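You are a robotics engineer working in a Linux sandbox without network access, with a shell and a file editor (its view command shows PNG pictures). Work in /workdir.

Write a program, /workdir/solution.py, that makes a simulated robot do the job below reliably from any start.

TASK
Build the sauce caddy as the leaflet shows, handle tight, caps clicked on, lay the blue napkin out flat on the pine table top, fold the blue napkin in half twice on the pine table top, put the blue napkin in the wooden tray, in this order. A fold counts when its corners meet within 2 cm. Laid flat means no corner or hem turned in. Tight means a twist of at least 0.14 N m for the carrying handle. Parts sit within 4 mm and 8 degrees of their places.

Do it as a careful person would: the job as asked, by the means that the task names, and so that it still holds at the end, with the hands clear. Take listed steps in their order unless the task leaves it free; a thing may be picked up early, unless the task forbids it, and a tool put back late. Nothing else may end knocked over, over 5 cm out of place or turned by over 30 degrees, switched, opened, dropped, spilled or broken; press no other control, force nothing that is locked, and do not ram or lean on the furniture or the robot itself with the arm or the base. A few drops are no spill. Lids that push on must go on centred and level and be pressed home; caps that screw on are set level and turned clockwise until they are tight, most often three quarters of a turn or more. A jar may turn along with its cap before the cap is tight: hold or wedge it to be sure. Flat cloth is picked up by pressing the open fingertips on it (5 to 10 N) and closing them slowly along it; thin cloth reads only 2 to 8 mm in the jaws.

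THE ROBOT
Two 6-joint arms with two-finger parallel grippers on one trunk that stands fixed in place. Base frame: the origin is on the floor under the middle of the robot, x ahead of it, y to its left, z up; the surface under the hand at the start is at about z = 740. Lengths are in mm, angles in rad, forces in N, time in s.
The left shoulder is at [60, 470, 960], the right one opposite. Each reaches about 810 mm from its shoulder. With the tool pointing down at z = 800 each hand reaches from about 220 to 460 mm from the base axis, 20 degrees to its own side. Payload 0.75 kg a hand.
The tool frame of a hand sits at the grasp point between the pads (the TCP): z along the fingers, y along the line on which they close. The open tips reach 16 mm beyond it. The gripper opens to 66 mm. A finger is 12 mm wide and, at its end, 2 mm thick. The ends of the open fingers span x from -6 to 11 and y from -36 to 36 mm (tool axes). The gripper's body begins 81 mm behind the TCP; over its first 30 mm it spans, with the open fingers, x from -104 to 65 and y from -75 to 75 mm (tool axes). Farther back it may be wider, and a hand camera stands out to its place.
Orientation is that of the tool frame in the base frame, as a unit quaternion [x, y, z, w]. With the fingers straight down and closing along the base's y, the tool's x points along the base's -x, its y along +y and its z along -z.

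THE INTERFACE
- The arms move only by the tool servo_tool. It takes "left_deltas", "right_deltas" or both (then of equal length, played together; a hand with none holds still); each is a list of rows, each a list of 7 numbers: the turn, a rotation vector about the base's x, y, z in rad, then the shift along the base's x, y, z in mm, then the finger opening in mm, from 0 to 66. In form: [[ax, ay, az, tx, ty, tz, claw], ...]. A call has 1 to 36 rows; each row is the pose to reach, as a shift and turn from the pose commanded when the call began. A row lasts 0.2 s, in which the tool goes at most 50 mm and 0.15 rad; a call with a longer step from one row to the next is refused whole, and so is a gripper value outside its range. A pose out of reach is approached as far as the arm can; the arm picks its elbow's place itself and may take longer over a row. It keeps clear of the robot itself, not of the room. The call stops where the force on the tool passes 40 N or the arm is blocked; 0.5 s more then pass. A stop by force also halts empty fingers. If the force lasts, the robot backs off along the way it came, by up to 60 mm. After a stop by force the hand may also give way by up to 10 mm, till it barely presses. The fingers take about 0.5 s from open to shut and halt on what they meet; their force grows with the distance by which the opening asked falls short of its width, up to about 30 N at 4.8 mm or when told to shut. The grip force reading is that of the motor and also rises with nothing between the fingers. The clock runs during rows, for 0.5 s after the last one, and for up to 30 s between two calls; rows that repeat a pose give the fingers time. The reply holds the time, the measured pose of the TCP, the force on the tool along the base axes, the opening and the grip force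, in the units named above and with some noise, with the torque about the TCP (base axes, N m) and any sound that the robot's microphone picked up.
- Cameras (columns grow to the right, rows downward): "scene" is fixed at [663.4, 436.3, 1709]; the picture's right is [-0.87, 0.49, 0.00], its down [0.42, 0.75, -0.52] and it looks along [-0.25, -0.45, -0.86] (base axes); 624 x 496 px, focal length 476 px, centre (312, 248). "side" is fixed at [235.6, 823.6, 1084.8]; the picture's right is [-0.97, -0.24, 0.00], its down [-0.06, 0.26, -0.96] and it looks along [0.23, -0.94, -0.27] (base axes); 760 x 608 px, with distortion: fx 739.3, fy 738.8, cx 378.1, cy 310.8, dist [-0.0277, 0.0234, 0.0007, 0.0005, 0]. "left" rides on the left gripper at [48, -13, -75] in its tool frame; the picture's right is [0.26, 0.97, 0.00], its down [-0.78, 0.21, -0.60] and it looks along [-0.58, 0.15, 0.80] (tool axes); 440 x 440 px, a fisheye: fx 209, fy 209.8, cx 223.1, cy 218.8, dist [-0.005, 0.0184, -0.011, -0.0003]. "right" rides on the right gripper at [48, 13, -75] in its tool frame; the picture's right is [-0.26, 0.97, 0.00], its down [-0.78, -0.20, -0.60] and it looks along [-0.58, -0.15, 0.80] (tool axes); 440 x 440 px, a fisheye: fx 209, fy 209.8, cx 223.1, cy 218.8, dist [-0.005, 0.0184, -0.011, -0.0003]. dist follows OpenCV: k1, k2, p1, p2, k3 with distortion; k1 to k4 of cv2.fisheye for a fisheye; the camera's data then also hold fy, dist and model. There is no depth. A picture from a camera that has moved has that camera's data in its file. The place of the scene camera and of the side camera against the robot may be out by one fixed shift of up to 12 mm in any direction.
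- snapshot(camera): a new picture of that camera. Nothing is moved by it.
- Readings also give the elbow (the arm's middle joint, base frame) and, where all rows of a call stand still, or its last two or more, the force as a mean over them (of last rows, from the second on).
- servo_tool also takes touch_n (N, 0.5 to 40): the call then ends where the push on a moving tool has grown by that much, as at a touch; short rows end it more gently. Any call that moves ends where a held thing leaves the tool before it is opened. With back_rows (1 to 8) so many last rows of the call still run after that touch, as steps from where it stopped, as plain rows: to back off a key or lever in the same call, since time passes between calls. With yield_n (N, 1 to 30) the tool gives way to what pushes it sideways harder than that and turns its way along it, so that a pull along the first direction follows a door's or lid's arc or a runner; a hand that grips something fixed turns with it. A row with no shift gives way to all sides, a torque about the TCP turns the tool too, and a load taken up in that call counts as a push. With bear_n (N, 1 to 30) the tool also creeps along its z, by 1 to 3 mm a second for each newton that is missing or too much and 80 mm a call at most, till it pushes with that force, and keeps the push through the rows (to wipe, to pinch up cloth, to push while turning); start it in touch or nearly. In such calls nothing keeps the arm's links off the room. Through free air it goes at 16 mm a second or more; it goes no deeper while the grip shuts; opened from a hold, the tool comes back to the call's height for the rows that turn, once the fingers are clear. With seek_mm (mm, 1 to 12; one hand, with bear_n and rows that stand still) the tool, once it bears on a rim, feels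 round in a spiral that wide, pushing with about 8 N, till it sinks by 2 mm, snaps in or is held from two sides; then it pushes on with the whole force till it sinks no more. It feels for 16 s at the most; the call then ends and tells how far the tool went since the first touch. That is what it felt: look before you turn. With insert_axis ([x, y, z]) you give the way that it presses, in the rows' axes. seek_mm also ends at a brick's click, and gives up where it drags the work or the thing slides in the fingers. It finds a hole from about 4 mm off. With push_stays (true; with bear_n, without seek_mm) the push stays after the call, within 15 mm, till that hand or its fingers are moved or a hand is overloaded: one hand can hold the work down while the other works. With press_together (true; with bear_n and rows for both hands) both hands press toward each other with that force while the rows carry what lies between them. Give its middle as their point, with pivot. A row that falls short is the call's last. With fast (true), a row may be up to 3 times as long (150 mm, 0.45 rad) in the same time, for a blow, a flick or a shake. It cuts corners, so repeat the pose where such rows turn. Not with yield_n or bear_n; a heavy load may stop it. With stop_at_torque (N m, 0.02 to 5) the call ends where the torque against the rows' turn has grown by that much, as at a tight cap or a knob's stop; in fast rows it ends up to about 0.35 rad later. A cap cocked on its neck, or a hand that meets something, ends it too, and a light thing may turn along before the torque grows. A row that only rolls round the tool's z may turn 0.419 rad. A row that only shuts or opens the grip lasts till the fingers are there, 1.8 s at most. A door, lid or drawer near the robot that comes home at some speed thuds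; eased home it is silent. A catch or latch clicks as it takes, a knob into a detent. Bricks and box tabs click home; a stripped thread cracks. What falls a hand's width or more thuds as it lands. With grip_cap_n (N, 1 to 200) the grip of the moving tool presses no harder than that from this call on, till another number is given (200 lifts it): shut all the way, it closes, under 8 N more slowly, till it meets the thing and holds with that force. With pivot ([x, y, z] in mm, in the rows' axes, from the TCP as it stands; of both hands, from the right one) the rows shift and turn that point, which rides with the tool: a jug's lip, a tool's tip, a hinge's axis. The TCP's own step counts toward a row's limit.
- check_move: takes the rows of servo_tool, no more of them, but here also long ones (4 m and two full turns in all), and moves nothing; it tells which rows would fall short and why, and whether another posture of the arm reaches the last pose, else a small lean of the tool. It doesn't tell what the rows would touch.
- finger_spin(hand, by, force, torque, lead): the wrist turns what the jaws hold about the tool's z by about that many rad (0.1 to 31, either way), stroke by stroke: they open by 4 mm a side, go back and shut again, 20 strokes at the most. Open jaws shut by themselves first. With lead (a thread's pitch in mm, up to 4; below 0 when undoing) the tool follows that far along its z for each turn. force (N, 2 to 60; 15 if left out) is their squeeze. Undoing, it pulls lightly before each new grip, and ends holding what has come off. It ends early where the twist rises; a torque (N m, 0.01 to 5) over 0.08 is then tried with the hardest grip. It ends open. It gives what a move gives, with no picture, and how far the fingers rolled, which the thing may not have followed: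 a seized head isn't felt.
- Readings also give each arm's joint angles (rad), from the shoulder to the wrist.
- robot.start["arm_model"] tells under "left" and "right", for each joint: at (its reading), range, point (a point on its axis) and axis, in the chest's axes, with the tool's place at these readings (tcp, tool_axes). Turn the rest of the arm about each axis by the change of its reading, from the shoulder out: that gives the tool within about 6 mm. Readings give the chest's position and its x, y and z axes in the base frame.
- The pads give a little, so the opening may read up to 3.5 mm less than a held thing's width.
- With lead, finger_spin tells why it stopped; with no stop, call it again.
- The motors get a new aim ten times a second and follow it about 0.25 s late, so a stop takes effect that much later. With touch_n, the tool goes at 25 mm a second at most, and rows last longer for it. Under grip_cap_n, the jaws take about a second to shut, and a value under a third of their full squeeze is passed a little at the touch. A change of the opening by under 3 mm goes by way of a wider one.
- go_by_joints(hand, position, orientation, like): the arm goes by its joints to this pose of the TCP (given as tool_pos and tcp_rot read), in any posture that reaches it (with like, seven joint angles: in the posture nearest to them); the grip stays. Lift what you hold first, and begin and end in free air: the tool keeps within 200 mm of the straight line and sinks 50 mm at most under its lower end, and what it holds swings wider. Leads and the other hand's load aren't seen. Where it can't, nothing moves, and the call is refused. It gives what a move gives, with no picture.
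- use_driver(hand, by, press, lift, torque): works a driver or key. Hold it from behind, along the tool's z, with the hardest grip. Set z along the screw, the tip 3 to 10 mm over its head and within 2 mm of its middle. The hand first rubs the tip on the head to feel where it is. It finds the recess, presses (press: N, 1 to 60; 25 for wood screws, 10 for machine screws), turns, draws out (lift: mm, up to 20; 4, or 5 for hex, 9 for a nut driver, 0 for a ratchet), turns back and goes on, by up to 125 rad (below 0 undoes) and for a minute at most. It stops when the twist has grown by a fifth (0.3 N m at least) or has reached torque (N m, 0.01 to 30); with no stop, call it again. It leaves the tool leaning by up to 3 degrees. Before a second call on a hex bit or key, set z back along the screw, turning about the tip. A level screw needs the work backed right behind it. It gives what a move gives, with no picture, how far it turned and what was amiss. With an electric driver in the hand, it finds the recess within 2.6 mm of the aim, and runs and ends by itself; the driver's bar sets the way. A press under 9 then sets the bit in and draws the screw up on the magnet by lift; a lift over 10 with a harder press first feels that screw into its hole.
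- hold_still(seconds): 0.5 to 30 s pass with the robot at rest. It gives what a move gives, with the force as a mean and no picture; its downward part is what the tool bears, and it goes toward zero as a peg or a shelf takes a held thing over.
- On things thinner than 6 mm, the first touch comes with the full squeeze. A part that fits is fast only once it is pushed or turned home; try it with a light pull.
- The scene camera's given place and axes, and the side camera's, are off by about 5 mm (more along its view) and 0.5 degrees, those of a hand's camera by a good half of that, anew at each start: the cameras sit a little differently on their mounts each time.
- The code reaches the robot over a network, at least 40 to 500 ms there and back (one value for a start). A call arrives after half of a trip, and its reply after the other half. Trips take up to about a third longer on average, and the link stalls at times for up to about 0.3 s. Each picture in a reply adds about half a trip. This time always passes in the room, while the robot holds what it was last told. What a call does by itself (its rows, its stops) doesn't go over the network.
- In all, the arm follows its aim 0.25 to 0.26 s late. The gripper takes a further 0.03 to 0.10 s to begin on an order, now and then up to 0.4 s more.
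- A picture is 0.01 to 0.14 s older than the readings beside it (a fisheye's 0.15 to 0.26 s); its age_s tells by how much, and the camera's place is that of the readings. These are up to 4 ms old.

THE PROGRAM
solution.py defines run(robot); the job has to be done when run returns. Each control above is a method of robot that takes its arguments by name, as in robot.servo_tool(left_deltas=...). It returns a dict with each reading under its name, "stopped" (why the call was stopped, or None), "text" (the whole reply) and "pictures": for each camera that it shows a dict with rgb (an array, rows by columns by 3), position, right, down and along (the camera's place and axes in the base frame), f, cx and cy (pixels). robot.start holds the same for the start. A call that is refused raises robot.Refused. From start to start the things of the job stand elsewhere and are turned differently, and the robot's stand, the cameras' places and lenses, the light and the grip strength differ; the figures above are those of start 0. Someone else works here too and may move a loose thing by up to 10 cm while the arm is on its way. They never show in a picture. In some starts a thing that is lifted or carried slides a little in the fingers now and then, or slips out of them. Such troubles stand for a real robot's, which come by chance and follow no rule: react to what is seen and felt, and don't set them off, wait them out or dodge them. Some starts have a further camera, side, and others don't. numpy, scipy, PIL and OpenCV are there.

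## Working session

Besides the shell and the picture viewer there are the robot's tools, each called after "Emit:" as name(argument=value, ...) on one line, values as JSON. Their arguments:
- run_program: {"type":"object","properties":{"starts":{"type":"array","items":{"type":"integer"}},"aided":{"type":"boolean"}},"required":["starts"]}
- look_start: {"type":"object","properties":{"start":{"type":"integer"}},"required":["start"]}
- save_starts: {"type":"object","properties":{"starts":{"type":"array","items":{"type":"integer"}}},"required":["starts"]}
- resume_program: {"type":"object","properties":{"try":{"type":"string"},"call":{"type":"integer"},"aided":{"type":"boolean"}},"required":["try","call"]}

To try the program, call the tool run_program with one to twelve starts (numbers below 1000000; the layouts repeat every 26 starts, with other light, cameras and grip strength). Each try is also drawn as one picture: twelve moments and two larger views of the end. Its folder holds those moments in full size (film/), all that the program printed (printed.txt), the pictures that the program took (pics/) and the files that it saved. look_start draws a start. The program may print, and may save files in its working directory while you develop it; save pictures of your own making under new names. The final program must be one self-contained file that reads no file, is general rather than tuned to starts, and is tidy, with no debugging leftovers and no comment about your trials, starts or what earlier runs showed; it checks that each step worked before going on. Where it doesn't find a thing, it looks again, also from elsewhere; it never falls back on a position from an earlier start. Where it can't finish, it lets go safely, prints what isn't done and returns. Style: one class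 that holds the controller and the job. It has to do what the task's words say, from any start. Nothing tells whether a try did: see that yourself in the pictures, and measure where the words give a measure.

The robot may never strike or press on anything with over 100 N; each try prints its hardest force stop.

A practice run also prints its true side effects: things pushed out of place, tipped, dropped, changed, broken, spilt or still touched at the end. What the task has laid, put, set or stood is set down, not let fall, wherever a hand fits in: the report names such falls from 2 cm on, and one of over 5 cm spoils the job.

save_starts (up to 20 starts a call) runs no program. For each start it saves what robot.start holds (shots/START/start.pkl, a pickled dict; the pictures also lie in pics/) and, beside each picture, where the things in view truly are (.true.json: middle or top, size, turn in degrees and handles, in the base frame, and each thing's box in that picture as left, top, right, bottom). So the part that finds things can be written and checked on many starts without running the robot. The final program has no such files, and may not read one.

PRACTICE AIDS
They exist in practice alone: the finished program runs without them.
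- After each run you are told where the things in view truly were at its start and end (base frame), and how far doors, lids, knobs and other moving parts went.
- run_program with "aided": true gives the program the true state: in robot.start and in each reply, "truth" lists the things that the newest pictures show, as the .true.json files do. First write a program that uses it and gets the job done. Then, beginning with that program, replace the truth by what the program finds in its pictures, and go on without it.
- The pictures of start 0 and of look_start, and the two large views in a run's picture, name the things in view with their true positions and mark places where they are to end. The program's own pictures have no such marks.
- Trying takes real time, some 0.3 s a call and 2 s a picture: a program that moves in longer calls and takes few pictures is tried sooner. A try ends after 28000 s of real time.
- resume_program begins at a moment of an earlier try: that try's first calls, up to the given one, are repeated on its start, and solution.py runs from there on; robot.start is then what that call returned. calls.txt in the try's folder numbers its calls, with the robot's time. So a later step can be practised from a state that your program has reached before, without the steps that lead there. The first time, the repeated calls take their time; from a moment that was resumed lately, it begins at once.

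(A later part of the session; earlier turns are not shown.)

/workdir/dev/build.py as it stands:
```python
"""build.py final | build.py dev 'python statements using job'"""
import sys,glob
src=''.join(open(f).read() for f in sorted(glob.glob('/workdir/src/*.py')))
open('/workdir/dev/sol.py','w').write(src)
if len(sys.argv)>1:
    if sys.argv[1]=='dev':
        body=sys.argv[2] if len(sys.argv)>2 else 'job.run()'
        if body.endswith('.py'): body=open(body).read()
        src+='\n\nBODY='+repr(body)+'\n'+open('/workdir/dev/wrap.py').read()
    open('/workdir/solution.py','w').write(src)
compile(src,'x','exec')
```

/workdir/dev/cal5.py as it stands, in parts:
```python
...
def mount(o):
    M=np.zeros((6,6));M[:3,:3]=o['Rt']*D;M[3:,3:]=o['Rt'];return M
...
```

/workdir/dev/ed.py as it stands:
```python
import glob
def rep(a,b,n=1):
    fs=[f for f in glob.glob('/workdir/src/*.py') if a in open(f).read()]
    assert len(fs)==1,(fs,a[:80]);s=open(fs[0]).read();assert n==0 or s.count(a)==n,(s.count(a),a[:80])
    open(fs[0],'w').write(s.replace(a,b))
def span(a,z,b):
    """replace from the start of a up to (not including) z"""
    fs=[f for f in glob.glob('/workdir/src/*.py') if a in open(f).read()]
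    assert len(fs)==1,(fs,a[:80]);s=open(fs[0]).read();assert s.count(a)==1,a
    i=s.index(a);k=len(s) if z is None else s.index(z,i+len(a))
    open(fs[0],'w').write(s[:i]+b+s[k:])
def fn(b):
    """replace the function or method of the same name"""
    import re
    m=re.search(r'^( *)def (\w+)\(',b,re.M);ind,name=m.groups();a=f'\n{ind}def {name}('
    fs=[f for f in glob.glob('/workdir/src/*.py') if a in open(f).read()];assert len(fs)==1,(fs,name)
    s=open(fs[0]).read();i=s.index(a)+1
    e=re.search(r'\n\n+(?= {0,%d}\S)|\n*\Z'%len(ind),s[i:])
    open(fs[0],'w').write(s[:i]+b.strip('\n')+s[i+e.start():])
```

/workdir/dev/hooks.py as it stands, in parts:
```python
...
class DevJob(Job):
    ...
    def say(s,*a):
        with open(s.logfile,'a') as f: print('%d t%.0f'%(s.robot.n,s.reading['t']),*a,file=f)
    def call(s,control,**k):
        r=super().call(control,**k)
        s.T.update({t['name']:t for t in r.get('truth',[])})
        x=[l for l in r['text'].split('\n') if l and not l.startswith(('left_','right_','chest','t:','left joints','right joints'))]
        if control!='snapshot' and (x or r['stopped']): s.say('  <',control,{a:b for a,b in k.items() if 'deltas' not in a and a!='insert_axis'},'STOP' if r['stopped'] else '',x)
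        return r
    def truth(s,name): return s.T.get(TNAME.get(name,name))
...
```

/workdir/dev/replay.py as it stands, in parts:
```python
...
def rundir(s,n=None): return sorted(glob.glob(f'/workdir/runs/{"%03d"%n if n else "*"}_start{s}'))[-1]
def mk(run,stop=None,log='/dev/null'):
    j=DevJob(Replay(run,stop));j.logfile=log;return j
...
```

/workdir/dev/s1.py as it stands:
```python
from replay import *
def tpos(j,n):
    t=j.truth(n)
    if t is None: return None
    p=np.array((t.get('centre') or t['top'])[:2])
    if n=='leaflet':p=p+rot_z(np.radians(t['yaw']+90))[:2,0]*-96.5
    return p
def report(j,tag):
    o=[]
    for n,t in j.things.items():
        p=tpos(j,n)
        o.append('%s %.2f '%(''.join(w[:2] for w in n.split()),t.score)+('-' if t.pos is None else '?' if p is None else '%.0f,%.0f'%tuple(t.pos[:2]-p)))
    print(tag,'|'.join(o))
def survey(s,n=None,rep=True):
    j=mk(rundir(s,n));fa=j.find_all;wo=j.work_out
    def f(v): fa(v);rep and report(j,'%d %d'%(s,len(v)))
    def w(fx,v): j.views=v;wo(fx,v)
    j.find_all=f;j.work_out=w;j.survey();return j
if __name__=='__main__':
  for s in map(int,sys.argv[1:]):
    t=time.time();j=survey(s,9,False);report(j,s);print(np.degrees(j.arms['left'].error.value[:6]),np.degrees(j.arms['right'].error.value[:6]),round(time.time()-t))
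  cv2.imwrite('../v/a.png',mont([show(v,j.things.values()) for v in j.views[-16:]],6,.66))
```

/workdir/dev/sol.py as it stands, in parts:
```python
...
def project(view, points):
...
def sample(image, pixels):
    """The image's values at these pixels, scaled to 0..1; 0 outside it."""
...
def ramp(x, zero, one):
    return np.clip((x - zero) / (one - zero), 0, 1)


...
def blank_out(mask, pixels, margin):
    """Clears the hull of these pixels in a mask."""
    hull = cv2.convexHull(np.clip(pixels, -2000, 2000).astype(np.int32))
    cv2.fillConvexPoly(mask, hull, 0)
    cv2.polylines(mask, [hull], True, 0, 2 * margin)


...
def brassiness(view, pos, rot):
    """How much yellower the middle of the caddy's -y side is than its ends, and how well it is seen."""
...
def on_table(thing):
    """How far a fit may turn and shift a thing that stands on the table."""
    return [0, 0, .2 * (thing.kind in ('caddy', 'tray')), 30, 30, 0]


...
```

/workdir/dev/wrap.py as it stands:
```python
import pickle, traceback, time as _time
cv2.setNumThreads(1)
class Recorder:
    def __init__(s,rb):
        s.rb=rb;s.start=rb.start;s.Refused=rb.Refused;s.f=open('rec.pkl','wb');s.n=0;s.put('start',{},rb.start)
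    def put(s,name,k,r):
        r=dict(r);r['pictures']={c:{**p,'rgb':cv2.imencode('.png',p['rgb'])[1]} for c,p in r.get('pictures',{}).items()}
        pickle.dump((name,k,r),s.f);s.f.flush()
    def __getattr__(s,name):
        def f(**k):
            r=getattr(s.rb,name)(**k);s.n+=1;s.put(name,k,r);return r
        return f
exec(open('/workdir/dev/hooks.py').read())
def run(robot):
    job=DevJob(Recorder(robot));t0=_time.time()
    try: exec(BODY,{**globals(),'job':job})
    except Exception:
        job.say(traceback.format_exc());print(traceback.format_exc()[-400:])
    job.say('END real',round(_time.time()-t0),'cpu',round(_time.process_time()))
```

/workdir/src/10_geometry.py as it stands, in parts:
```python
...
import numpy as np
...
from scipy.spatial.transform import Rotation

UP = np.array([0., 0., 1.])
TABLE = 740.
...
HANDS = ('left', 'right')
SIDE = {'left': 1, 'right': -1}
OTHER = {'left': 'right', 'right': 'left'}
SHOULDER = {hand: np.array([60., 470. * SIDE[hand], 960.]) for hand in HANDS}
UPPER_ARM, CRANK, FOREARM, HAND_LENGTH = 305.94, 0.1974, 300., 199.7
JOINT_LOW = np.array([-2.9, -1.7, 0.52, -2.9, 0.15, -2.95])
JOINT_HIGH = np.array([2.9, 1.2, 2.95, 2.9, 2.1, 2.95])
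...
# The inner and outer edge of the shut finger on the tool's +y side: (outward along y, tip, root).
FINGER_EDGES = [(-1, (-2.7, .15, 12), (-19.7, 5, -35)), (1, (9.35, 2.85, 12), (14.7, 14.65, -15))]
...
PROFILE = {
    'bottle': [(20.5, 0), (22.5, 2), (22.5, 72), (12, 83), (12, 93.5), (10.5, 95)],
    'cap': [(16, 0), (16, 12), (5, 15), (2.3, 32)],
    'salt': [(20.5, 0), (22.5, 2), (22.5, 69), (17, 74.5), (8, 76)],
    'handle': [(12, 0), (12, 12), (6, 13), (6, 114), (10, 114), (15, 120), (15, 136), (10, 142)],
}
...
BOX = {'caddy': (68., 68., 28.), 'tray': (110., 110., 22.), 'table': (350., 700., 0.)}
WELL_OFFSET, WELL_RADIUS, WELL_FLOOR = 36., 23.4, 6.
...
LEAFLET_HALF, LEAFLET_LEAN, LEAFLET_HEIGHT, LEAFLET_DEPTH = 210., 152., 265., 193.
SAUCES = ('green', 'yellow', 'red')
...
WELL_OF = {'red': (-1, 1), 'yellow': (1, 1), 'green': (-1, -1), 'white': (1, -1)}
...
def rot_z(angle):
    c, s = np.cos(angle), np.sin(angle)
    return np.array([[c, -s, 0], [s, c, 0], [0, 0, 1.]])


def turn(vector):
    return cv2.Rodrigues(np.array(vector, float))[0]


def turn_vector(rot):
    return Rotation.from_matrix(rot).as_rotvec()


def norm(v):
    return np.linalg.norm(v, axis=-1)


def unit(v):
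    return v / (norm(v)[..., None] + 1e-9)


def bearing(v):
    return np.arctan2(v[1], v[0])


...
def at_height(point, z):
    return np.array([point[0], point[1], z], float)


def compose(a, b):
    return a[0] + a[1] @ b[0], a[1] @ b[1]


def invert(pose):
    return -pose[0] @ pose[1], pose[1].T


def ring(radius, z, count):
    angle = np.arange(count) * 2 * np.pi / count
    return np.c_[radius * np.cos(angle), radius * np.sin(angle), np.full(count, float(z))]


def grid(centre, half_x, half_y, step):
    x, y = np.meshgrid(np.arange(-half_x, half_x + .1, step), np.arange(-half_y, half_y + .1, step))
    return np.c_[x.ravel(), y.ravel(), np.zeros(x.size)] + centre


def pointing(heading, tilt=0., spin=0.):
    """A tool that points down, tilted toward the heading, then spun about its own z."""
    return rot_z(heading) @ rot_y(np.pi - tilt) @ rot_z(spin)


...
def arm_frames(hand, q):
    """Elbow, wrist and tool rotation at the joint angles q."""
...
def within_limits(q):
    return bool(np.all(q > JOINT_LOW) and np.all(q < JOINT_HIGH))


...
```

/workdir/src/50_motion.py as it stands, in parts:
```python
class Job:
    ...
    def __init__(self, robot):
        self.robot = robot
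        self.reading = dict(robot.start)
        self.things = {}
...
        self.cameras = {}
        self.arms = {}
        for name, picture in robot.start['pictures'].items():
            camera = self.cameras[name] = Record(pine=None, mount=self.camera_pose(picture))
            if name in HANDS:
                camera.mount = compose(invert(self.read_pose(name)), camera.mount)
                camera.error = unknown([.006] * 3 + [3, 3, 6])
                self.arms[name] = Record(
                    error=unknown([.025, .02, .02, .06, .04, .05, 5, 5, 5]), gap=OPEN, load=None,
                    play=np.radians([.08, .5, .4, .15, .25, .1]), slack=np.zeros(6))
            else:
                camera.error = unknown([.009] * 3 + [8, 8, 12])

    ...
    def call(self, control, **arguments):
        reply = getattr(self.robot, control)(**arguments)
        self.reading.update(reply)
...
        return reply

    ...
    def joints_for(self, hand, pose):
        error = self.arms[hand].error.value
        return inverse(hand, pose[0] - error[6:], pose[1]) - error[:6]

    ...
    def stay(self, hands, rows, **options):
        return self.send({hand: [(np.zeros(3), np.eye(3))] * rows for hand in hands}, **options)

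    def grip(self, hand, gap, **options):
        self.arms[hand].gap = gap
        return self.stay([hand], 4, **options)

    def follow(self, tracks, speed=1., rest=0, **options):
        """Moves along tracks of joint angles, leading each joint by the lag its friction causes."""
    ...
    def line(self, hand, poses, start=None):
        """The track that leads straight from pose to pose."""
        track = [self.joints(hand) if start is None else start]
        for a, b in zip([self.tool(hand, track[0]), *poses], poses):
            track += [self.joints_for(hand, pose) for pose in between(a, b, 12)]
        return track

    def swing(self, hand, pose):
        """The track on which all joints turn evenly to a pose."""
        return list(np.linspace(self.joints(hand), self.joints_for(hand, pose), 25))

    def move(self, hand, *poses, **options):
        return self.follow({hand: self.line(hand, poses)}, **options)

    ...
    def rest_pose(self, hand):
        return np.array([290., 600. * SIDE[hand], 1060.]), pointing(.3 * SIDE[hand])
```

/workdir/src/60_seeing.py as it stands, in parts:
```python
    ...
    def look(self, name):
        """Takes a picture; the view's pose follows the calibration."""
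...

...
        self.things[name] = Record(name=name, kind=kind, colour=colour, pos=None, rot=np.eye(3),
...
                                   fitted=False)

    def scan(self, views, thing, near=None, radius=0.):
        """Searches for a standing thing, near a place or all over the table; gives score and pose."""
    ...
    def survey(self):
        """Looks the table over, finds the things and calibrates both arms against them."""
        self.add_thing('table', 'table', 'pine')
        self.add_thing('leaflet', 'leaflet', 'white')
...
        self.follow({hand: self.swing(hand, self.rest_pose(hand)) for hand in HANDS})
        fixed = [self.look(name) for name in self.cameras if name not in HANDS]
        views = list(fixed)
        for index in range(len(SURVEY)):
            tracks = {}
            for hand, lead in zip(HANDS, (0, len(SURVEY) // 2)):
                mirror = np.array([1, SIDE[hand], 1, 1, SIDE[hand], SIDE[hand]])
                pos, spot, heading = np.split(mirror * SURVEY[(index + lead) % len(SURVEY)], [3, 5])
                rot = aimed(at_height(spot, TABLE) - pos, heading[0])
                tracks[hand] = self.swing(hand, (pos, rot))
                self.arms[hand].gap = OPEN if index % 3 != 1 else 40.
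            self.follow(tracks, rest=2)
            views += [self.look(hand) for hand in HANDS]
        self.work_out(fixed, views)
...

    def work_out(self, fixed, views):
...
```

```bash
cd /workdir/src && cat > 30_room.py <<'EOF'
# ---------------------------------------------------------------- room to move

def hand_spheres(hand, gap):
    """Spheres (x, y, z, radius) that cover the gripper, in the tool frame."""
    spheres = [(-12, 0, -112, 34), (-75, 0, -116, 28), (-97, 0, -116, 28), (0, 0, -150, 42),
               (0, 0, -200, 45), (53, -13 * SIDE[hand], -84, 17), (-20, 0, -92, 16), (20, 0, -92, 16)]
    spheres += [(0, y, -85, 23) for y in np.linspace(-60, 60, 7)]
    for z, y, radius, xs in ((12, 1, 4, (0, 7)), (0, 4.5, 5, (-3, 3, 8)), (-14, 8.5, 7, (-6, 8)),
                             (-29, 14, 11, (-9, 12)), (-48, 17, 13, (-13, 16)), (-66, 17, 13, (-14, 14))):
        spheres += [(x, side * (gap / 2 + y), z, radius) for x in xs for side in (-1, 1)]
    return np.array(spheres, float)


def thing_spheres(thing):
    if thing.kind == 'caddy':
        return np.c_[grid(UP * 22, 50, 50, 25), np.full(25, 22)]
    return np.array([(0, 0, z, radius) for radius, low, high in CYLINDERS[thing.kind]
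                     for z in np.linspace(low + radius, max(low + radius, high - radius / 2), 4)])


def block_distance(excess):
    return norm(np.maximum(excess, 0)) + np.minimum(excess.max(-1), 0)


def distance_to(thing, points):
    local = (points - thing.pos) @ thing.rot
    x, y, z = np.moveaxis(local, -1, 0)
    if thing.kind == 'table':
        return BOX['table'][0] - x
    if thing.kind == 'leaflet':
        face = (z * LEAFLET_LEAN - x * LEAFLET_HEIGHT) / np.hypot(LEAFLET_LEAN, LEAFLET_HEIGHT)
        depth = np.max([face, x - LEAFLET_DEPTH, z - LEAFLET_HEIGHT], 0)
        return block_distance(np.stack([depth, abs(y) - LEAFLET_HALF], -1)) - 8
    if thing.kind in BOX:
        return block_distance(abs(local) - BOX[thing.kind])
    return np.min([block_distance(np.stack([np.hypot(x, y) - radius, np.maximum(low - z, z - high)], -1))
                   for radius, low, high in CYLINDERS[thing.kind]], 0)


def hull_points(thing):
    if thing.kind in BOX:
        local = np.vstack([grid(UP * z, 1, 1, .5) for z in (0, 1)]) * BOX[thing.kind]
    else:
        local = np.vstack([ring(radius, z, 12) for radius, z in PROFILE[thing.kind]])
    return local @ thing.rot.T + thing.pos


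def raised(pose, height):
    return pose[0] + UP * height, pose[1]


def grasp_on(kind, pose, heading, tilt):
    """The tool's pose for gripping a round thing that has this pose."""
    height, depth, _ = GRASP[kind]
    rot = pointing(heading, tilt)
    return compose(pose, (UP * height - rot @ (PAD_MIDDLE, 0, depth), rot))


EOF
cat > 70_planning.py <<'EOF'
    # ------------------------------------------------------------ planning

    def arm_spheres(self, hand, track, gap=None):
        """Spheres that cover the arm and its load, for each set of joint angles."""
        arm = self.arms[hand]
        body = hand_spheres(hand, self.gap(hand) if gap is None else gap)
        for thing in self.carried(hand) if gap is None else ():
            pos, rot = compose(invert(self.tool(hand)), (thing.pos, thing.rot))
            spheres = thing_spheres(thing)
            body = np.vstack([body, np.c_[spheres[:, :3] @ rot.T + pos, spheres[:, 3]]])
        centres = []
        for q in track:
            elbow, wrist, rot = arm_frames(hand, q + arm.error.value[:6])
            centres.append(np.vstack([(body[:, :3] + UP * HAND_LENGTH) @ rot.T + wrist,
                                      np.linspace(elbow, wrist, 6)]))
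        return np.array(centres) + arm.error.value[6:], np.r_[body[:, 3], [48] * 6]

    def clearance(self, hand, track, gap=None, ignore=()):
        """How far the arm keeps from everything, with its load or, given a gap, without."""
        centres, radii = self.arm_spheres(hand, track, gap)
        room = centres[..., 2] - TABLE + np.where(radii < 8, 30, 0)
        room = np.minimum(room, norm((centres - SHOULDER[hand])[..., :2]) - 90
                          + 3 * np.maximum(centres[..., 2] - SHOULDER[hand][2], 0))
        skipped = [thing.name for thing in (*ignore, *self.carried(hand))]
        for thing in self.things.values():
            if thing.pos is not None and thing.name not in skipped:
                room = np.minimum(room, distance_to(thing, centres))
        if len(self.heap):
            room = np.minimum(room, KDTree(self.heap).query(centres, distance_upper_bound=120)[0] - 4)
        others, sizes = self.arm_spheres(OTHER[hand], [self.joints(OTHER[hand])])
        for centre, size in zip(others[0][sizes > 15], sizes[sizes > 15]):
            room = np.minimum(room, norm(centres - centre) - size - 10)
        return (room - radii).min(1)

    def reaches(self, hand, *poses):
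        return all(within_limits(self.joints_for(hand, pose)) for pose in poses)

    def awkwardness(self, hand, poses, gap, headroom=0., ignore=()):
        """A cost for each pose, which is come at from above; infinite where it can't be taken."""
        joints = np.array([[self.joints_for(hand, raised(pose, height))
                            for height in np.linspace(0, headroom, 3 if headroom else 1)]
                           for pose in poses])
        cost = np.full(len(poses), np.inf)
        fine = ((joints > JOINT_LOW + .05) & (joints < JOINT_HIGH - .05)).all((1, 2))
        if fine.any():
            q = joints[fine]
            room = self.clearance(hand, q.reshape(-1, 6), gap, ignore).reshape(len(q), -1).min(1)
            cost[fine] = (np.where(room > 1, 4 * np.exp(-room.clip(0) / 8), np.inf)
                          + 1.5 * ramp(q[:, :, 2].min(1), 1.1, .5) ** 2 + ramp(q[:, 0, 4], .6, .15) ** 2
                          + .3 * q[:, 0, 3] ** 2 + .04 * q[:, 0, 5] ** 2)
        return cost

    def overhead(self, hand, pose, z):
        """The pose raised to a height, and drawn in as far as the arm's reach demands."""
        pos = at_height(pose[0], max(z, pose[0][2]))
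        for _ in range(15):
            if self.joints_for(hand, (pos, pose[1]))[2] > JOINT_LOW[2] - .05:
                break
            pos = pos + 12 * unit((SHOULDER[hand] - pos) * (1, 1, 0))
        return pos, pose[1]

    def travel(self, hand, pose, speed=1.):
        """Goes to a pose in free air on a way that keeps clear of everything."""
        ways = []
        for z in (0, 880, 920, 960, 1000, 1050, 1100, 1160):
            track = self.line(hand, [self.overhead(hand, self.tool(hand), z)])
            top = self.joints_for(hand, self.overhead(hand, pose, z))
            track += list(np.linspace(track[-1], top, 30)) + self.line(hand, [pose], top)
            room = self.clearance(hand, track)
            ways.append((min(room[12:44].min(), 30), -z, track))
            if ways[-1][0] == 30:
                break
        return self.follow({hand: max(ways)[2]}, speed, rest=2)

    def park(self, hand):
        if norm(self.tool(hand)[0] - self.rest_pose(hand)[0]) > 40:
            self.travel(hand, self.rest_pose(hand))

    def best_grasp(self, hand, thing, pose, tilt, gap, ignore=()):
        """The cost and heading of the best grasp at this tilt, were the thing at this pose."""
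        headings = bearing((pose[0] - SHOULDER[hand]) @ pose[1]) + np.arange(24) * np.pi / 12
        cost = self.awkwardness(hand, [grasp_on(thing.kind, pose, heading, tilt) for heading in headings],
                                gap, HOVER, [thing, *ignore])
        return cost.min(), headings[cost.argmin()]

    def grasp_costs(self, hand, thing, pose, play, tilts=TILTS):
        gap = min(OPEN, GRASP[thing.kind][2] + play)
        return np.array([self.best_grasp(hand, thing, pose, tilt, gap, self.mates(thing, pose))[0]
                         + (.5 if tilt >= 0 else 1.5) * abs(tilt) for tilt in tilts])

    def mates(self, thing, pose):
        """The part that the thing is joined to, if the pose is its seat."""
        return [thing.base] if norm(pose[0] - self.seat(thing)[0]) < 1 else []

    def viewpoint(self, target, places, hands=HANDS):
        """The hand and pose, with the camera at one of the places, from which to see a point best."""
        options = []
        for hand in hands:
            poses, penalties = [], []
            for place, heading, tilt in product(places, np.arange(12) * np.pi / 6, (0, .35, .7)):
                rot = pointing(heading, tilt)
                off_axis = np.arccos(unit(target - place) @ rot[:, 2])
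                if off_axis < .3 or (off_axis < .75 and -.3 < unit(target - place) @ rot[:, 0] < .05):
                    poses.append((place - rot @ self.cameras[hand].mount[0], rot))
                    penalties.append(off_axis + norm(target - place) / 300
                                     + norm(place - self.tool(hand)[0]) / 1500)
            if poses:
                cost = self.awkwardness(hand, [raised(pose, -20) for pose in poses], OPEN, 20) + penalties
                options.append((cost.min(), hand, poses[cost.argmin()]))
        cost, hand, pose = min(options, default=(np.inf, None, None))
        return (hand, pose) if np.isfinite(cost) else None

    def look_at(self, target, places, hands=HANDS):
        """A view of a point from one of the places, or None if no hand gets there."""
        found = self.viewpoint(target, places, hands)
        if not found:
            return None
        hand, pose = found
        self.park(OTHER[hand])
        self.arms[hand].gap = OPEN
        self.travel(hand, pose)
        return self.look(hand)

EOF
cat > 80_caddy.py <<'EOF'
    # ------------------------------------------------------------ handling parts

    def seat(self, thing):
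        """Where the part belongs, on its base as that stands now."""
        return compose((thing.base.pos, thing.base.rot), (thing.offset, np.eye(3)))

    def carried(self, hand):
        load = self.arms[hand].load
        if load is None:
            return []
        return [load] + [thing for thing in self.things.values() if thing.fitted and load.kind == 'caddy']

    def follow_up(self):
        """Moves what the hands hold along with them, and fitted parts along with their bases."""
        for hand, arm in self.arms.items():
            if arm.load is not None:
                arm.load.pos, arm.load.rot = compose(self.tool(hand), arm.hold)
        for thing in self.things.values():
            if thing.fitted:
                thing.pos, thing.rot = self.seat(thing)

    def find_plate(self, views):
        """Turns the caddy's frame so that the brass plate lies toward its -y."""
        caddy = self.things['caddy']
        sides = [caddy.rot @ rot_z(k * np.pi / 2) for k in range(4)]

        def evidence(view):
            view = self.isolate(view, caddy)
            brass, weight = np.transpose([brassiness(view, caddy.pos, rot) for rot in sides])
            return (np.clip(brass, 0, .25) - .09) * weight

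        total, unseen = sum(map(evidence, views), np.zeros(4)), [0, 1, 2, 3]
        while unseen and not (total.max() > .15 and np.sort(total)[2] < .01):
            side = max(unseen, key=total.__getitem__)
            unseen.remove(side)
            places = [sides[side] @ (x, -y, z) + caddy.pos
                      for x in (-80, 0, 80) for y, z in ((170, 150), (200, 190), (230, 250))]
            view = self.look_at(sides[side] @ (0, -68, 14) + caddy.pos, places)
            if view:
                total += 3 * evidence(view)
        caddy.rot = sides[total.argmax()]

    def pick(self, hand, thing, tilt):
        """Takes a part up from the table; tells whether it is in the hand."""
        arm, width = self.arms[hand], GRASP[thing.kind][2]
        self.park(OTHER[hand])
        cost, heading = self.best_grasp(hand, thing, (thing.pos, thing.rot), tilt, min(OPEN, width + 22))
        planned = thing.pos

        def grasp():
            return grasp_on(thing.kind, (thing.pos, thing.rot), heading, tilt)

        arm.gap = OPEN
        self.travel(hand, raised(grasp(), HOVER))
        for height in (20, 0):
            if not self.recheck(self.look(hand), thing) or norm(thing.pos - planned) > 12:
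                self.move(hand, self.overhead(hand, self.tool(hand), TABLE + 200))
                return False
            arm.gap = min(OPEN, width + 22)
            self.settle(hand, raised(grasp(), height), 1.5 + height / 8)
        self.grip(hand, 0.)
        if abs(self.gap(hand) + 2 - width) > 6:
            self.let_go(hand)
            return False
        pos, rot = compose(invert(self.tool(hand)), (thing.pos, thing.rot))
        middle = pos + rot[:, 2] * GRASP[thing.kind][0]
        arm.load, arm.hold = thing, (pos - middle * (0, 1, 0), rot)
        self.move(hand, raised(self.tool(hand), HOVER), speed=.5, rest=2)
        return self.check_hold(hand, self.look(hand))

    def check_hold(self, hand, view):
        """Measures how the part lies in the fingers; tells whether it is still there."""
        arm = self.arms[hand]
        thing, tool = arm.load, (view.hand.pos, view.hand.rot)
        if self.gap(hand) < 4:
            arm.load = thing.pos = None
            return False
        thing.pos, thing.rot = compose(tool, arm.hold)
        pads = (thing.pos + thing.rot[:, 2] * GRASP[thing.kind][0], tool[1])
        self.measure([view], thing, [.05, .1, 0, 3, .5, 3], pads, (14, 9, 5, 3, 2, 2))
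        arm.hold = compose(invert(tool), (thing.pos, thing.rot))
        return True

    def let_go(self, hand, play=14):
        self.arms[hand].load = None
        self.grip(hand, min(OPEN, self.gap(hand) + play))
        self.move(hand, self.overhead(hand, self.tool(hand), self.tool(hand)[0][2] + HOVER), speed=.4, rest=2)

    def holding_at(self, hand, pos, rot):
        """The tool's pose, near to this rotation, at which its load stands upright at pos."""
        offset, within = self.arms[hand].hold
        axis = rot @ within[:, 2]
        rot = turn(unit(np.cross(axis, UP)) * np.arccos(np.clip(axis[2], -1, 1))) @ rot
        return pos - rot @ offset, rot

    def bring(self, hand, pose, height):
        """Carries the load to above a pose; gives the tool's rotation for setting it down."""
        thing, axis = self.arms[hand].load, self.arms[hand].hold[1][:, 2]
        tilt = np.arctan2(-axis[0], -axis[2])
        _, heading = self.best_grasp(hand, thing, pose, tilt, self.gap(hand) + 12, self.mates(thing, pose))
        rot = grasp_on(thing.kind, pose, heading, tilt)[1]
        self.travel(hand, self.holding_at(hand, pose[0] + UP * height, rot), speed=.8)
        return rot

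    def press(self, hand, force, rows, **options):
        return self.stay([hand], rows, bear_n=force, insert_axis=[0, 0, -1], **options)

    def set_down(self, hand, pos):
        """Stands the load on the table."""
        thing = self.arms[hand].load
        rot = self.bring(hand, (pos, np.eye(3)), 30)
        if self.check_hold(hand, self.look(hand)):
            self.settle(hand, self.holding_at(hand, pos + UP * 6, rot))
            self.press(hand, 1, 6)
            self.let_go(hand, 22)
            thing.pos, thing.rot = pos, np.eye(3)

    def offer_up(self, hand, thing, height):
        """Brings the held part to just above its seat, by sight; tells whether it is there."""
        for _ in range(3):
            planned = self.seat(thing)
            rot = self.bring(hand, planned, height + 25)
            view = self.look(hand)
            if not self.check_hold(hand, view):
                return False
            self.recheck(view, self.things['caddy'])
            if norm(self.seat(thing)[0] - planned[0]) < 8:
                break
        self.settle(hand, self.holding_at(hand, self.seat(thing)[0] + UP * (height + 7), rot), 2.5)
        view = self.look(hand)
        if not self.check_hold(hand, view):
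            return False
        self.recheck(view, self.things['caddy'])
        self.settle(hand, self.holding_at(hand, self.seat(thing)[0] + UP * height, rot), 1., 6)
        return True

    def screw_on(self, hand, handle):
        if self.offer_up(hand, handle, 16):
            self.press(hand, 5, 6, seek_mm=5)
            self.look(hand)
            for _ in range(2):
                self.call('finger_spin', hand=hand, by=20., force=30, torque=.22, lead=1.5)
                self.look(hand)
                break
            self.let_go(hand)

    def put_in_well(self, hand, thing):
        if self.offer_up(hand, thing, 26):
            self.press(hand, 3, 10, seek_mm=5)
            self.look(hand)
            self.let_go(hand, 10)

    def click_on(self, hand, cap):
        if self.offer_up(hand, cap, 14):
            self.press(hand, 5, 8)
            self.look(hand)
            self.press(hand, 25, 12)
            self.look(hand)
            self.let_go(hand, 10)

    def route(self, thing):
        """The hand and tilt to take a part with, and where to stand it for the other hand, if need be."""
        here = {hand: self.grasp_costs(hand, thing, (thing.pos, thing.rot), 22) for hand in HANDS}
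        there = {hand: self.grasp_costs(hand, thing, self.seat(thing), 10) for hand in HANDS}
        if thing.kind == 'handle':
            there = {hand: np.where(TILTS == 0, cost, np.inf) for hand, cost in there.items()}
        options = [((here[hand] + there[hand]).min(), hand, TILTS[(here[hand] + there[hand]).argmin()], None)
                   for hand in HANDS]
        if min(options)[0] > 4:
            spots = self.free_spots(thing)
            last = min(HANDS, key=lambda hand: there[hand].min())
            first = min(HANDS, key=lambda hand: here[hand].min())
            far = np.maximum(norm(spots - SHOULDER[last]), norm(spots - SHOULDER[first]) - 110)
            for spot in spots[np.argsort(far.clip(520) + norm(spots - thing.pos) / 20)[:14]]:
                pose = (spot, np.eye(3))
                onward = self.grasp_costs(last, thing, pose, 22, [TILTS[there[last].argmin()]])[0]
                cost = here[first] + self.grasp_costs(first, thing, pose, 22) + onward + there[last].min()
                options.append((cost.min() + 1, first, TILTS[cost.argmin()], spot))
        cost, *plan = min(options, key=lambda option: option[0])
        if not np.isfinite(cost):
            raise RuntimeError(f'no hand can get at the {thing.name}')
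        return plan

    def free_spots(self, thing):
        """Places on the table with room all round."""
        table = self.things['table']
        spots = grid(table.pos, BOX['table'][0] - 40, BOX['table'][1] - 50, 25)
        room = np.min([distance_to(other, spots + UP * 10) for other in self.things.values()
                       if other.pos is not None and other is not thing], 0)
        if len(self.heap):
            room = np.minimum(room, KDTree(self.heap[:, :2]).query(spots[:, :2])[0])
        return spots[room > 50]

    def fit(self, thing, join):
        """Gets a part onto its seat, trying again until it is seen to sit there."""
        for _ in range(3):
            hand, tilt, spot = self.route(thing)
            if not self.pick(hand, thing, tilt):
                continue
            if spot is not None:
                self.set_down(hand, spot)
                continue
            join(hand, thing)
            thing.fitted = True
            self.look(hand)
            return
        raise RuntimeError(f'the {thing.name} would not go on')

    def build_caddy(self):
        self.fit(self.things['handle'], self.screw_on)
        for name in ['salt'] + [colour + ' bottle' for colour in SAUCES]:
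            self.fit(self.things[name], self.put_in_well)
        for colour in SAUCES:
            self.fit(self.things[colour + ' cap'], self.click_on)

EOF
cat >> 60_seeing.py <<'EOF'
    def isolate(self, view, thing):
        """A copy of the view in which things that hide this one, or look like it, are masked."""
        view = Record(**{**vars(view), 'free': view.free.copy()})
        for other in self.things.values():
            if other is thing or other.pos is None or other.kind in ('table', 'leaflet'):
                continue
            hull = hull_points(other)
            nearer = thing.pos is None or thing.kind in BOX or other.pos[2] > thing.pos[2] + 40 or (
                norm((other.pos - view.pos)[:2]) < norm((thing.pos - view.pos)[:2]))
            if ((other.colour == thing.colour and thing.kind != 'handle') or (nearer and other.kind in PROFILE)
                    ) and ((hull - view.pos) @ view.rot[:, 2]).min() > 0:
                blank_out(view.free, project(view, hull), 2)
        view.open, view.real = np.minimum(view.open, view.free), np.minimum(view.real, view.free)
        return view

    def recheck(self, view, thing):
        """Measures a thing on the table anew, even if it was moved; tells whether it is seen."""
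        view = self.isolate(view, thing)
        self.measure([view], thing, on_table(thing))
        self.follow_up()
        return True

    def find_heap(self, views):
        """The space that the napkin fills, as points."""
        table = self.things['table']
        points = np.vstack([grid(table.pos + UP * z, *BOX['table'][:2], 10) for z in range(2, 70, 12)])
        blue, seen = np.zeros((2, len(points)))
        for view in views:
            pixels = project(view, points)
            visible = sample(view.real, pixels)
            blue += visible * sample(view.maps['blue'], pixels)
            seen += visible
        self.heap = points[blue > .8 * seen + .3]

EOF
cd ../dev; python3 - <<'EOF'
from ed import *
rep("from scipy.spatial.transform","from scipy.spatial import KDTree\nfrom scipy.spatial.transform")
rep("OPEN = 66.\n","OPEN, PAD_MIDDLE, HOVER = 66., 3., 55.\nTILTS = np.array([0, .15, .3, .45, .6, .75, .9, 1.05, 1.2, -.15, -.3, -.5])\n")
rep("BOX = {","""CYLINDERS = {'bottle': [(22.5, 0, 78), (12, 78, 95)], 'cap': [(16, 0, 13), (5, 13, 32)],
             'salt': [(22.5, 0, 76)], 'handle': [(12, 0, 12), (6, 12, 114), (15, 114, 142)]}
# Where each part is gripped: the height on it, the depth along the fingers, and its width there.
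GRASP = {'bottle': (90., 11., 24.), 'cap': (7.5, 11., 32.), 'salt': (62., 9., 45.), 'handle': (128., 10., 30.)}
BOX = {""")
rep("        self.things = {}\n","        self.things = {}\n        self.heap = np.zeros((0, 3))\n")
rep("        self.reading.update(reply)\n","        self.reading.update(reply)\n        self.follow_up()\n")
fn('''
    def add_thing(self, name, kind, colour, base=None, offset=()):
        self.things[name] = Record(name=name, kind=kind, colour=colour, pos=None, rot=np.eye(3),
                                   base=self.things.get(base), offset=np.array(offset, float),
                                   fitted=False)
''')
span("        self.add_thing('salt'","        self.follow({hand: self.swing(hand, self.rest_pose","""        self.add_thing('tray', 'tray', 'brown')
        self.add_thing('caddy', 'caddy', 'brown')
        self.add_thing('handle', 'handle', 'brown', 'caddy', UP * BOX['caddy'][2])
        wells = {colour: (x * WELL_OFFSET, y * WELL_OFFSET, WELL_FLOOR) for colour, (x, y) in WELL_OF.items()}
        self.add_thing('salt', 'salt', 'white', 'caddy', wells['white'])
        for colour in SAUCES:
            self.add_thing(colour + ' bottle', 'bottle', colour, 'caddy', wells[colour])
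            self.add_thing(colour + ' cap', 'cap', colour, colour + ' bottle', UP * CAP_SEAT)
""")
rep("LEAFLET_HALF, LEAFLET_LEAN, LEAFLET_HEIGHT, LEAFLET_DEPTH =","CAP_SEAT = 85.\nLEAFLET_HALF, LEAFLET_LEAN, LEAFLET_HEIGHT, LEAFLET_DEPTH =")
rep("        self.work_out(fixed, views)\n","        self.work_out(fixed, views)\n        self.find_heap(views)\n        self.find_plate(views)\n")
EOF
cat >> hooks.py <<'EOF'
    def tr(s,name):
        t=s.truth(name)
        return t and '[T %s z%s tilt %s yaw %s]'%(t['centre'][:2],t['foot_top_z'],t.get('tilt'),t['yaw'])
    def measure(s,views,thing,*a,**k):
        p=thing.pos;r=super().measure(views,thing,*a,**k)
        if len(views)<6:s.say('  measure',thing.name,thing.pos.round(1),'d',(thing.pos-p).round(1),'axis',np.degrees(thing.rot[:2,2]).round(1),'share %.2f'%r,s.tr(thing.name) or '')
        return r
    def settle(s,hand,pose,*a,**k):
        n=s.robot.n;r=super().settle(hand,pose,*a,**k);p,R=s.tool(hand)
        s.say('  settle',s.robot.n-n,(p-pose[0]).round(1),np.degrees(turn_vector(R@pose[1].T)).round(1));return r
    def press(s,hand,*a,**k):
        p=s.tool(hand)[0];r=super().press(hand,*a,**k);L=s.arms[hand].load
        s.say('  press',a,k,'moved',(s.tool(hand)[0]-p).round(1),'F',s.reading[hand+'_ft_force'],'gap',s.gap(hand),'load-seat',(L.pos-s.seat(L)[0]).round(1) if L is not None and L.base is not None else '');return r
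def _short(x):
    if isinstance(x,Record):return getattr(x,'name','rec')
    if isinstance(x,np.ndarray):return str(x.round(1).tolist()) if x.size<13 and x.shape!=(3,3) else 'arr'
    if isinstance(x,(list,tuple)):return '('+','.join(map(_short,x[:6]))+')'
    if isinstance(x,dict):return '{'+','.join(f'{k}:{_short(v)}' for k,v in x.items())+'}'
    if isinstance(x,float):return '%.2f'%x
    return getattr(x,'__name__',str(x))
def _trace(name):
    def f(s,*a,**k):
        s.say('>',name,_short(a));r=getattr(Job,name)(s,*a,**k)
        if r is not None:s.say('=',name,_short(r),'gaps',s.gap('left'),s.gap('right'))
        return r
    if hasattr(Job,name):setattr(DevJob,name,f)
for _n in open('/workdir/dev/traced.txt').read().split():_trace(_n)
EOF
echo "route pick set_down offer_up look_at find_plate fit" > traced.txt
python3 build.py dev 'job.survey();job.build_caddy()'; cat > t.py <<'EOF'
from s1 import *
from multiprocessing import Pool
def f(a):
    s,n=a;j=mk(rundir(s,n));j.look_at=lambda *a:None;j.survey()
    for h in HANDS:
        p,R=j.rest_pose(h);j.reading[h+'_tool_pos']=p;j.reading[h+'_tcp_rot']=Rotation.from_matrix(R).as_quat()
    o=f'{s} heap {len(j.heap)}';t0=time.time()
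    for n in ['handle','salt']+[c+' '+k for k in('bottle','cap') for c in SAUCES]:
        t=j.things[n]
        try:
            h,ti,sp=j.route(t);o+=f'| {n[0]}{h[0]}{ti}'
            if sp is not None:t.pos=sp;h,ti,s2=j.route(t);o+=f'>{sp[:2].round()}{h[0]}{ti}'+('' if s2 is None else 'AGAIN')
        except RuntimeError as e:o+='| '+str(e)
        t.fitted=True;j.follow_up()
    return o+' %.0fs'%(time.time()-t0)
print('\n'.join(Pool(2).map(f,[(s,10) for s in (1,2,3,5,13,20)]+[(s,9) for s in (6,9,15,18)])))
EOF
python3 t.py
```

```text
1 heap 602| hr0.45>[281. 125.]l0.0| sr0.6| gr0.75| yl0.9| rl0.9| gl0.45| yl-0.15| rl0.3 3s
2 heap 482| hl0.45>[482. 299.]l0.0| sr0.6| gl0.15| yl0.15| rl0.75| gl0.15| yl0.0| rl0.15 5s
3 heap 493| hr0.15>[283.  23.]l0.0| sr0.45>[333.  -2.]l0.45| gl0.3| yl0.15| rl0.75| gl0.15| yr0.6>[308. 123.]l0.15| rl0.15 7s
5 heap 521| hr0.3>[281.  27.]l0.0| sr0.15>[281.  27.]l0.45| gl0.0| yl0.3| rl0.15| gl0.0| yl0.15| rl0.15 6s
13 heap 438| hr0.15>[287.  25.]l0.0| sr0.75| gl0.75| yl0.3| rl0.9| gl0.15| yl0.6| rl0.15 4s
20 heap 361| hl1.2>[458. 248.]l0.0| sr0.6>[233. 123.]l0.45| gl0.15| yl0.15| rl0.15| gl0.3| yl0.15| rl0.15 7s
6 heap 549| hr0.75>[303.  22.]l0.0| sr0.6| gl0.75| yl0.15| rl0.15| gr0.6| yl0.6| rl0.0 5s
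9 heap 363| hr0.15>[279.  24.]l0.0| sr0.0>[304. -76.]l0.45| gl0.45| yl0.15| rr0.6| gl0.0| yl0.15| rl0.15 7s
15 heap 238| hr0.0>[229.  21.]l0.0| sl0.45| gl0.15| yl0.15| rl0.15| gl0.3| yl0.15| rl0.15 4s
18 heap 318| hr0.0>[250.  -3.]l0.0| sr0.6| gl0.15| yl0.3| rl0.15| gr0.15>[250.  47.]l0.15| yl0.45| rl0.3 6s
```

Emit:
run_program(starts=[0,15], aided=true)

```text
start 0: the program ran to its end; ended at 84 s after 43 calls; force stops 0; side effects: none; picture: runs/011_start0/film.png
truly, at the start (base frame, mm): sauce caddy middle [406.0, 265.0, 760.0], turned -23.0 degrees; red squeeze bottle middle [547.0, 212.0, 787.0], turned -126.0 degrees; yellow squeeze bottle middle [523.0, 109.0, 787.0], turned 123.0 degrees; green squeeze bottle middle [616.0, 304.0, 787.0], turned 75.0 degrees; salt shaker middle [754.0, -396.0, 778.0], turned 108.0 degrees; carrying handle middle [587.0, -167.0, 811.0], turned 38.0 degrees; red nozzle cap middle [348.0, -31.0, 756.0], turned 163.0 degrees; yellow nozzle cap middle [612.0, -5.0, 756.0], turned -83.0 degrees; green nozzle cap middle [533.0, 290.0, 756.0], turned 134.0 degrees; blue napkin middle [478.0, -108.0, 759.0], its own corners [[446.0, -89.0, 741.0], [471.0, -203.0, 743.0], [496.0, -9.0, 759.0], [458.0, -22.0, 740.0]], 22% lying open; pine table top top [590.0, -100.0, 740.0], turned 90.0 degrees; tray top [413.0, -430.0, 745.0], turned -114.0 degrees; wooden tray middle [413.0, -430.0, 751.0], turned -114.0 degrees
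truly, at the end (base frame, mm): sauce caddy middle [406.0, 265.0, 760.0], turned -23.0 degrees; red squeeze bottle middle [547.0, 212.0, 787.0], turned -126.0 degrees; yellow squeeze bottle middle [523.0, 109.0, 787.0], turned 123.0 degrees; green squeeze bottle middle [616.0, 304.0, 787.0], turned 75.0 degrees; salt shaker middle [754.0, -396.0, 778.0], turned 108.0 degrees; carrying handle middle [280.0, 74.0, 811.0], turned 76.0 degrees; red nozzle cap middle [348.0, -31.0, 756.0], turned 163.0 degrees; yellow nozzle cap middle [612.0, -5.0, 756.0], turned -83.0 degrees; green nozzle cap middle [533.0, 290.0, 756.0], turned 134.0 degrees; blue napkin middle [478.0, -108.0, 759.0], its own corners [[446.0, -89.0, 741.0], [471.0, -203.0, 743.0], [496.0, -9.0, 759.0], [458.0, -22.0, 740.0]], 22% lying open; pine table top top [590.0, -100.0, 740.0], turned 90.0 degrees; tray top [413.0, -430.0, 745.0], turned -114.0 degrees
f.screw_on)
    ~~~~~~~~^^^^^^^^^^^^^^^^^^^^^^^^^^^^^^^^^^^^^^
  File "<string>", line 39, in f
  File "solution.py", line 1259, in fit
    hand, tilt, spot = self.route(thing)
                       ~~~~~~~~~~^^^^^^^
  File "<string>", line 39, in f
  File "solution.py", line 1243, in route
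    raise RuntimeError(f'no hand can get at the {thing.name}')
RuntimeError: no hand can get at the handle

start 15: the program ran to its end; ended at 92 s after 45 calls; force stops 0; side effects: none; picture: runs/011_start15/film.png
truly, at the start (base frame, mm): sauce caddy middle [383.0, 394.0, 760.0], turned 91.0 degrees; red squeeze bottle middle [456.0, 217.0, 787.0], turned 29.0 degrees; yellow squeeze bottle middle [317.0, 252.0, 787.0], turned -55.0 degrees; green squeeze bottle middle [571.0, 471.0, 787.0], turned 123.0 degrees; salt shaker middle [515.0, 31.0, 778.0], turned -176.0 degrees; carrying handle middle [367.0, -52.0, 811.0], turned -44.0 degrees; red nozzle cap middle [565.0, 277.0, 756.0], turned 153.0 degrees; yellow nozzle cap middle [416.0, 509.0, 756.0], turned 88.0 degrees; green nozzle cap middle [588.0, 122.0, 756.0], turned -109.0 degrees; blue napkin middle [477.0, 109.0, 762.0], its own corners [[452.0, 130.0, 741.0], [447.0, 17.0, 743.0], [451.0, 89.0, 787.0], [524.0, 218.0, 741.0]], 22% lying open; tray top [405.0, -315.0, 745.0], turned 49.0 degrees; wooden tray middle [405.0, -315.0, 751.0], turned 49.0 degrees; leaflet middle [765.0, 161.0, 873.0], turned -92.0 degrees
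truly, at the end (base frame, mm): sauce caddy middle [383.0, 394.0, 760.0], turned 91.0 degrees; red squeeze bottle middle [456.0, 217.0, 787.0], turned 29.0 degrees; yellow squeeze bottle middle [317.0, 252.0, 787.0], turned -55.0 degrees; green squeeze bottle middle [571.0, 471.0, 787.0], turned 123.0 degrees; salt shaker middle [515.0, 31.0, 778.0], turned -176.0 degrees; carrying handle middle [248.0, 22.0, 811.0], turned -28.0 degrees; red nozzle cap middle [565.0, 277.0, 756.0], turned 153.0 degrees; yellow nozzle cap middle [416.0, 509.0, 756.0], turned 88.0 degrees; green nozzle cap middle [588.0, 122.0, 756.0], turned -109.0 degrees; blue napkin middle [477.0, 109.0, 762.0], its own corners [[452.0, 130.0, 741.0], [447.0, 17.0, 743.0], [451.0, 89.0, 787.0], [524.0, 218.0, 741.0]], 22% lying open; tray top [405.0, -315.0, 745.0], turned 49.0 degrees; wooden tray middle [405.0, -315.0, 751.0], turned 49.0 degrees
f.screw_on)
    ~~~~~~~~^^^^^^^^^^^^^^^^^^^^^^^^^^^^^^^^^^^^^^
  File "<string>", line 39, in f
  File "solution.py", line 1259, in fit
    hand, tilt, spot = self.route(thing)
                       ~~~~~~~~~~^^^^^^^
  File "<string>", line 39, in f
  File "solution.py", line 1243, in route
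    raise RuntimeError(f'no hand can get at the {thing.name}')
RuntimeError: no hand can get at the handle
```

```bash
cd /workdir && cut -c1-330 runs/011_start0/log.txt | head -75
```

```text
27 t38 > find_plate ((scene,side,left,right,left,right))
27 t38 > fit (handle,screw_on)
27 t38 > route (handle)
27 t38 = route (right,0.45,[278.9, 72.2, 740.0]) gaps 40.1 40.1
27 t38 > pick (right,handle,0.45)
30 t63   measure handle [ 587.  -170.7  740. ] d [ 1.5 -0.4 -0. ] axis [ 0. -0.] share 0.69 [T [587.0, -167.0] z[740.0, 882.0] tilt 0 yaw 38.0]
31 t65   settle 1 [-3.6  0.8  0. ] [-0.2 -0.1  0.3]
32 t65   measure handle [ 585.1 -171.4  740. ] d [-1.9 -0.7  0. ] axis [ 0. -0.] share 0.66 [T [587.0, -167.0] z[740.0, 882.0] tilt 0 yaw 38.0]
34 t68   settle 2 [ 1.  -0.4  0.1] [-0.  -0.4  0. ]
37 t72   measure handle [ 579.5 -171.3  785.3] d [-0.6  0.9  0.6] axis [1.7 0.4] share 0.80 [T [582.0, -167.0] z[784.0, 927.0] tilt 1 yaw 38.0]
37 t72 = pick True gaps 40.1 28.5
37 t72 > set_down (right,[278.9, 72.2, 740.0])
39 t77   measure handle [285.3  78.6 778.9] d [2.  3.4 0.2] axis [-0.9 -2.6] share 0.82 [T [283.0, 75.0] z[775.0, 918.0] tilt 1 yaw 77.0]
40 t79   settle 1 [ 0.  -1.4  0.1] [-0.  -0.2 -0.3]
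41 t80   press (1, 6) {} moved [ 0.7  2.2 -1.5] F [0.3, -0.1, 1.1] gap 28.5 load-seat [-123.6 -189.5  -23.4]
43 t84 > route (handle)
43 t84 Traceback (most recent call last):
  File "solution.py", line 1299, in run
    try: exec(BODY,{**globals(),'job':job})
         ~~~~^^^^^^^^^^^^^^^^^^^^^^^^^^^^^^
  File "<string>", line 1, in <module>
  File "solution.py", line 1272, in build_caddy
    self.fit(self.things['handle'], self.screw_on)
    ~~~~~~~~^^^^^^^^^^^^^^^^^^^^^^^^^^^^^^^^^^^^^^
  File "<string>", line 39, in f
  File "solution.py", line 1259, in fit
    hand, tilt, spot = self.route(thing)
                       ~~~~~~~~~~^^^^^^^
  File "<string>", line 39, in f
  File "solution.py", line 1243, in route
    raise RuntimeError(f'no hand can get at the {thing.name}')
RuntimeError: no hand can get at the handle

43 t84 END real 100 cpu 22
```

```bash
cd /workdir/dev && python3 - <<'EOF'
from ed import *
rep("""        others, sizes = self.arm_spheres(OTHER[hand], [self.joints(OTHER[hand])])
        for centre, size in zip(others[0][sizes > 15], sizes[sizes > 15]):
            room = np.minimum(room, norm(centres - centre) - size - 10)
""","""        if gap is None:
            others, sizes = self.arm_spheres(OTHER[hand], [self.joints(OTHER[hand])])
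            for centre, size in zip(others[0][sizes > 10], sizes[sizes > 10]):
                room = np.minimum(room, norm(centres - centre) - size - 10)
""")
rep('''"""How far the arm keeps from everything, with its load or, given a gap, without."""''','''"""How far the arm keeps from everything; given a gap, as if empty and the other parked."""''')
EOF
python3 build.py dev 'job.survey();job.build_caddy()'; wc -l ../src/*
```

```text
  172 ../src/10_geometry.py
  360 ../src/20_vision.py
   58 ../src/30_room.py
  131 ../src/50_motion.py
  218 ../src/60_seeing.py
  124 ../src/70_planning.py
  215 ../src/80_caddy.py
    3 ../src/99_run.py
 1281 total
```

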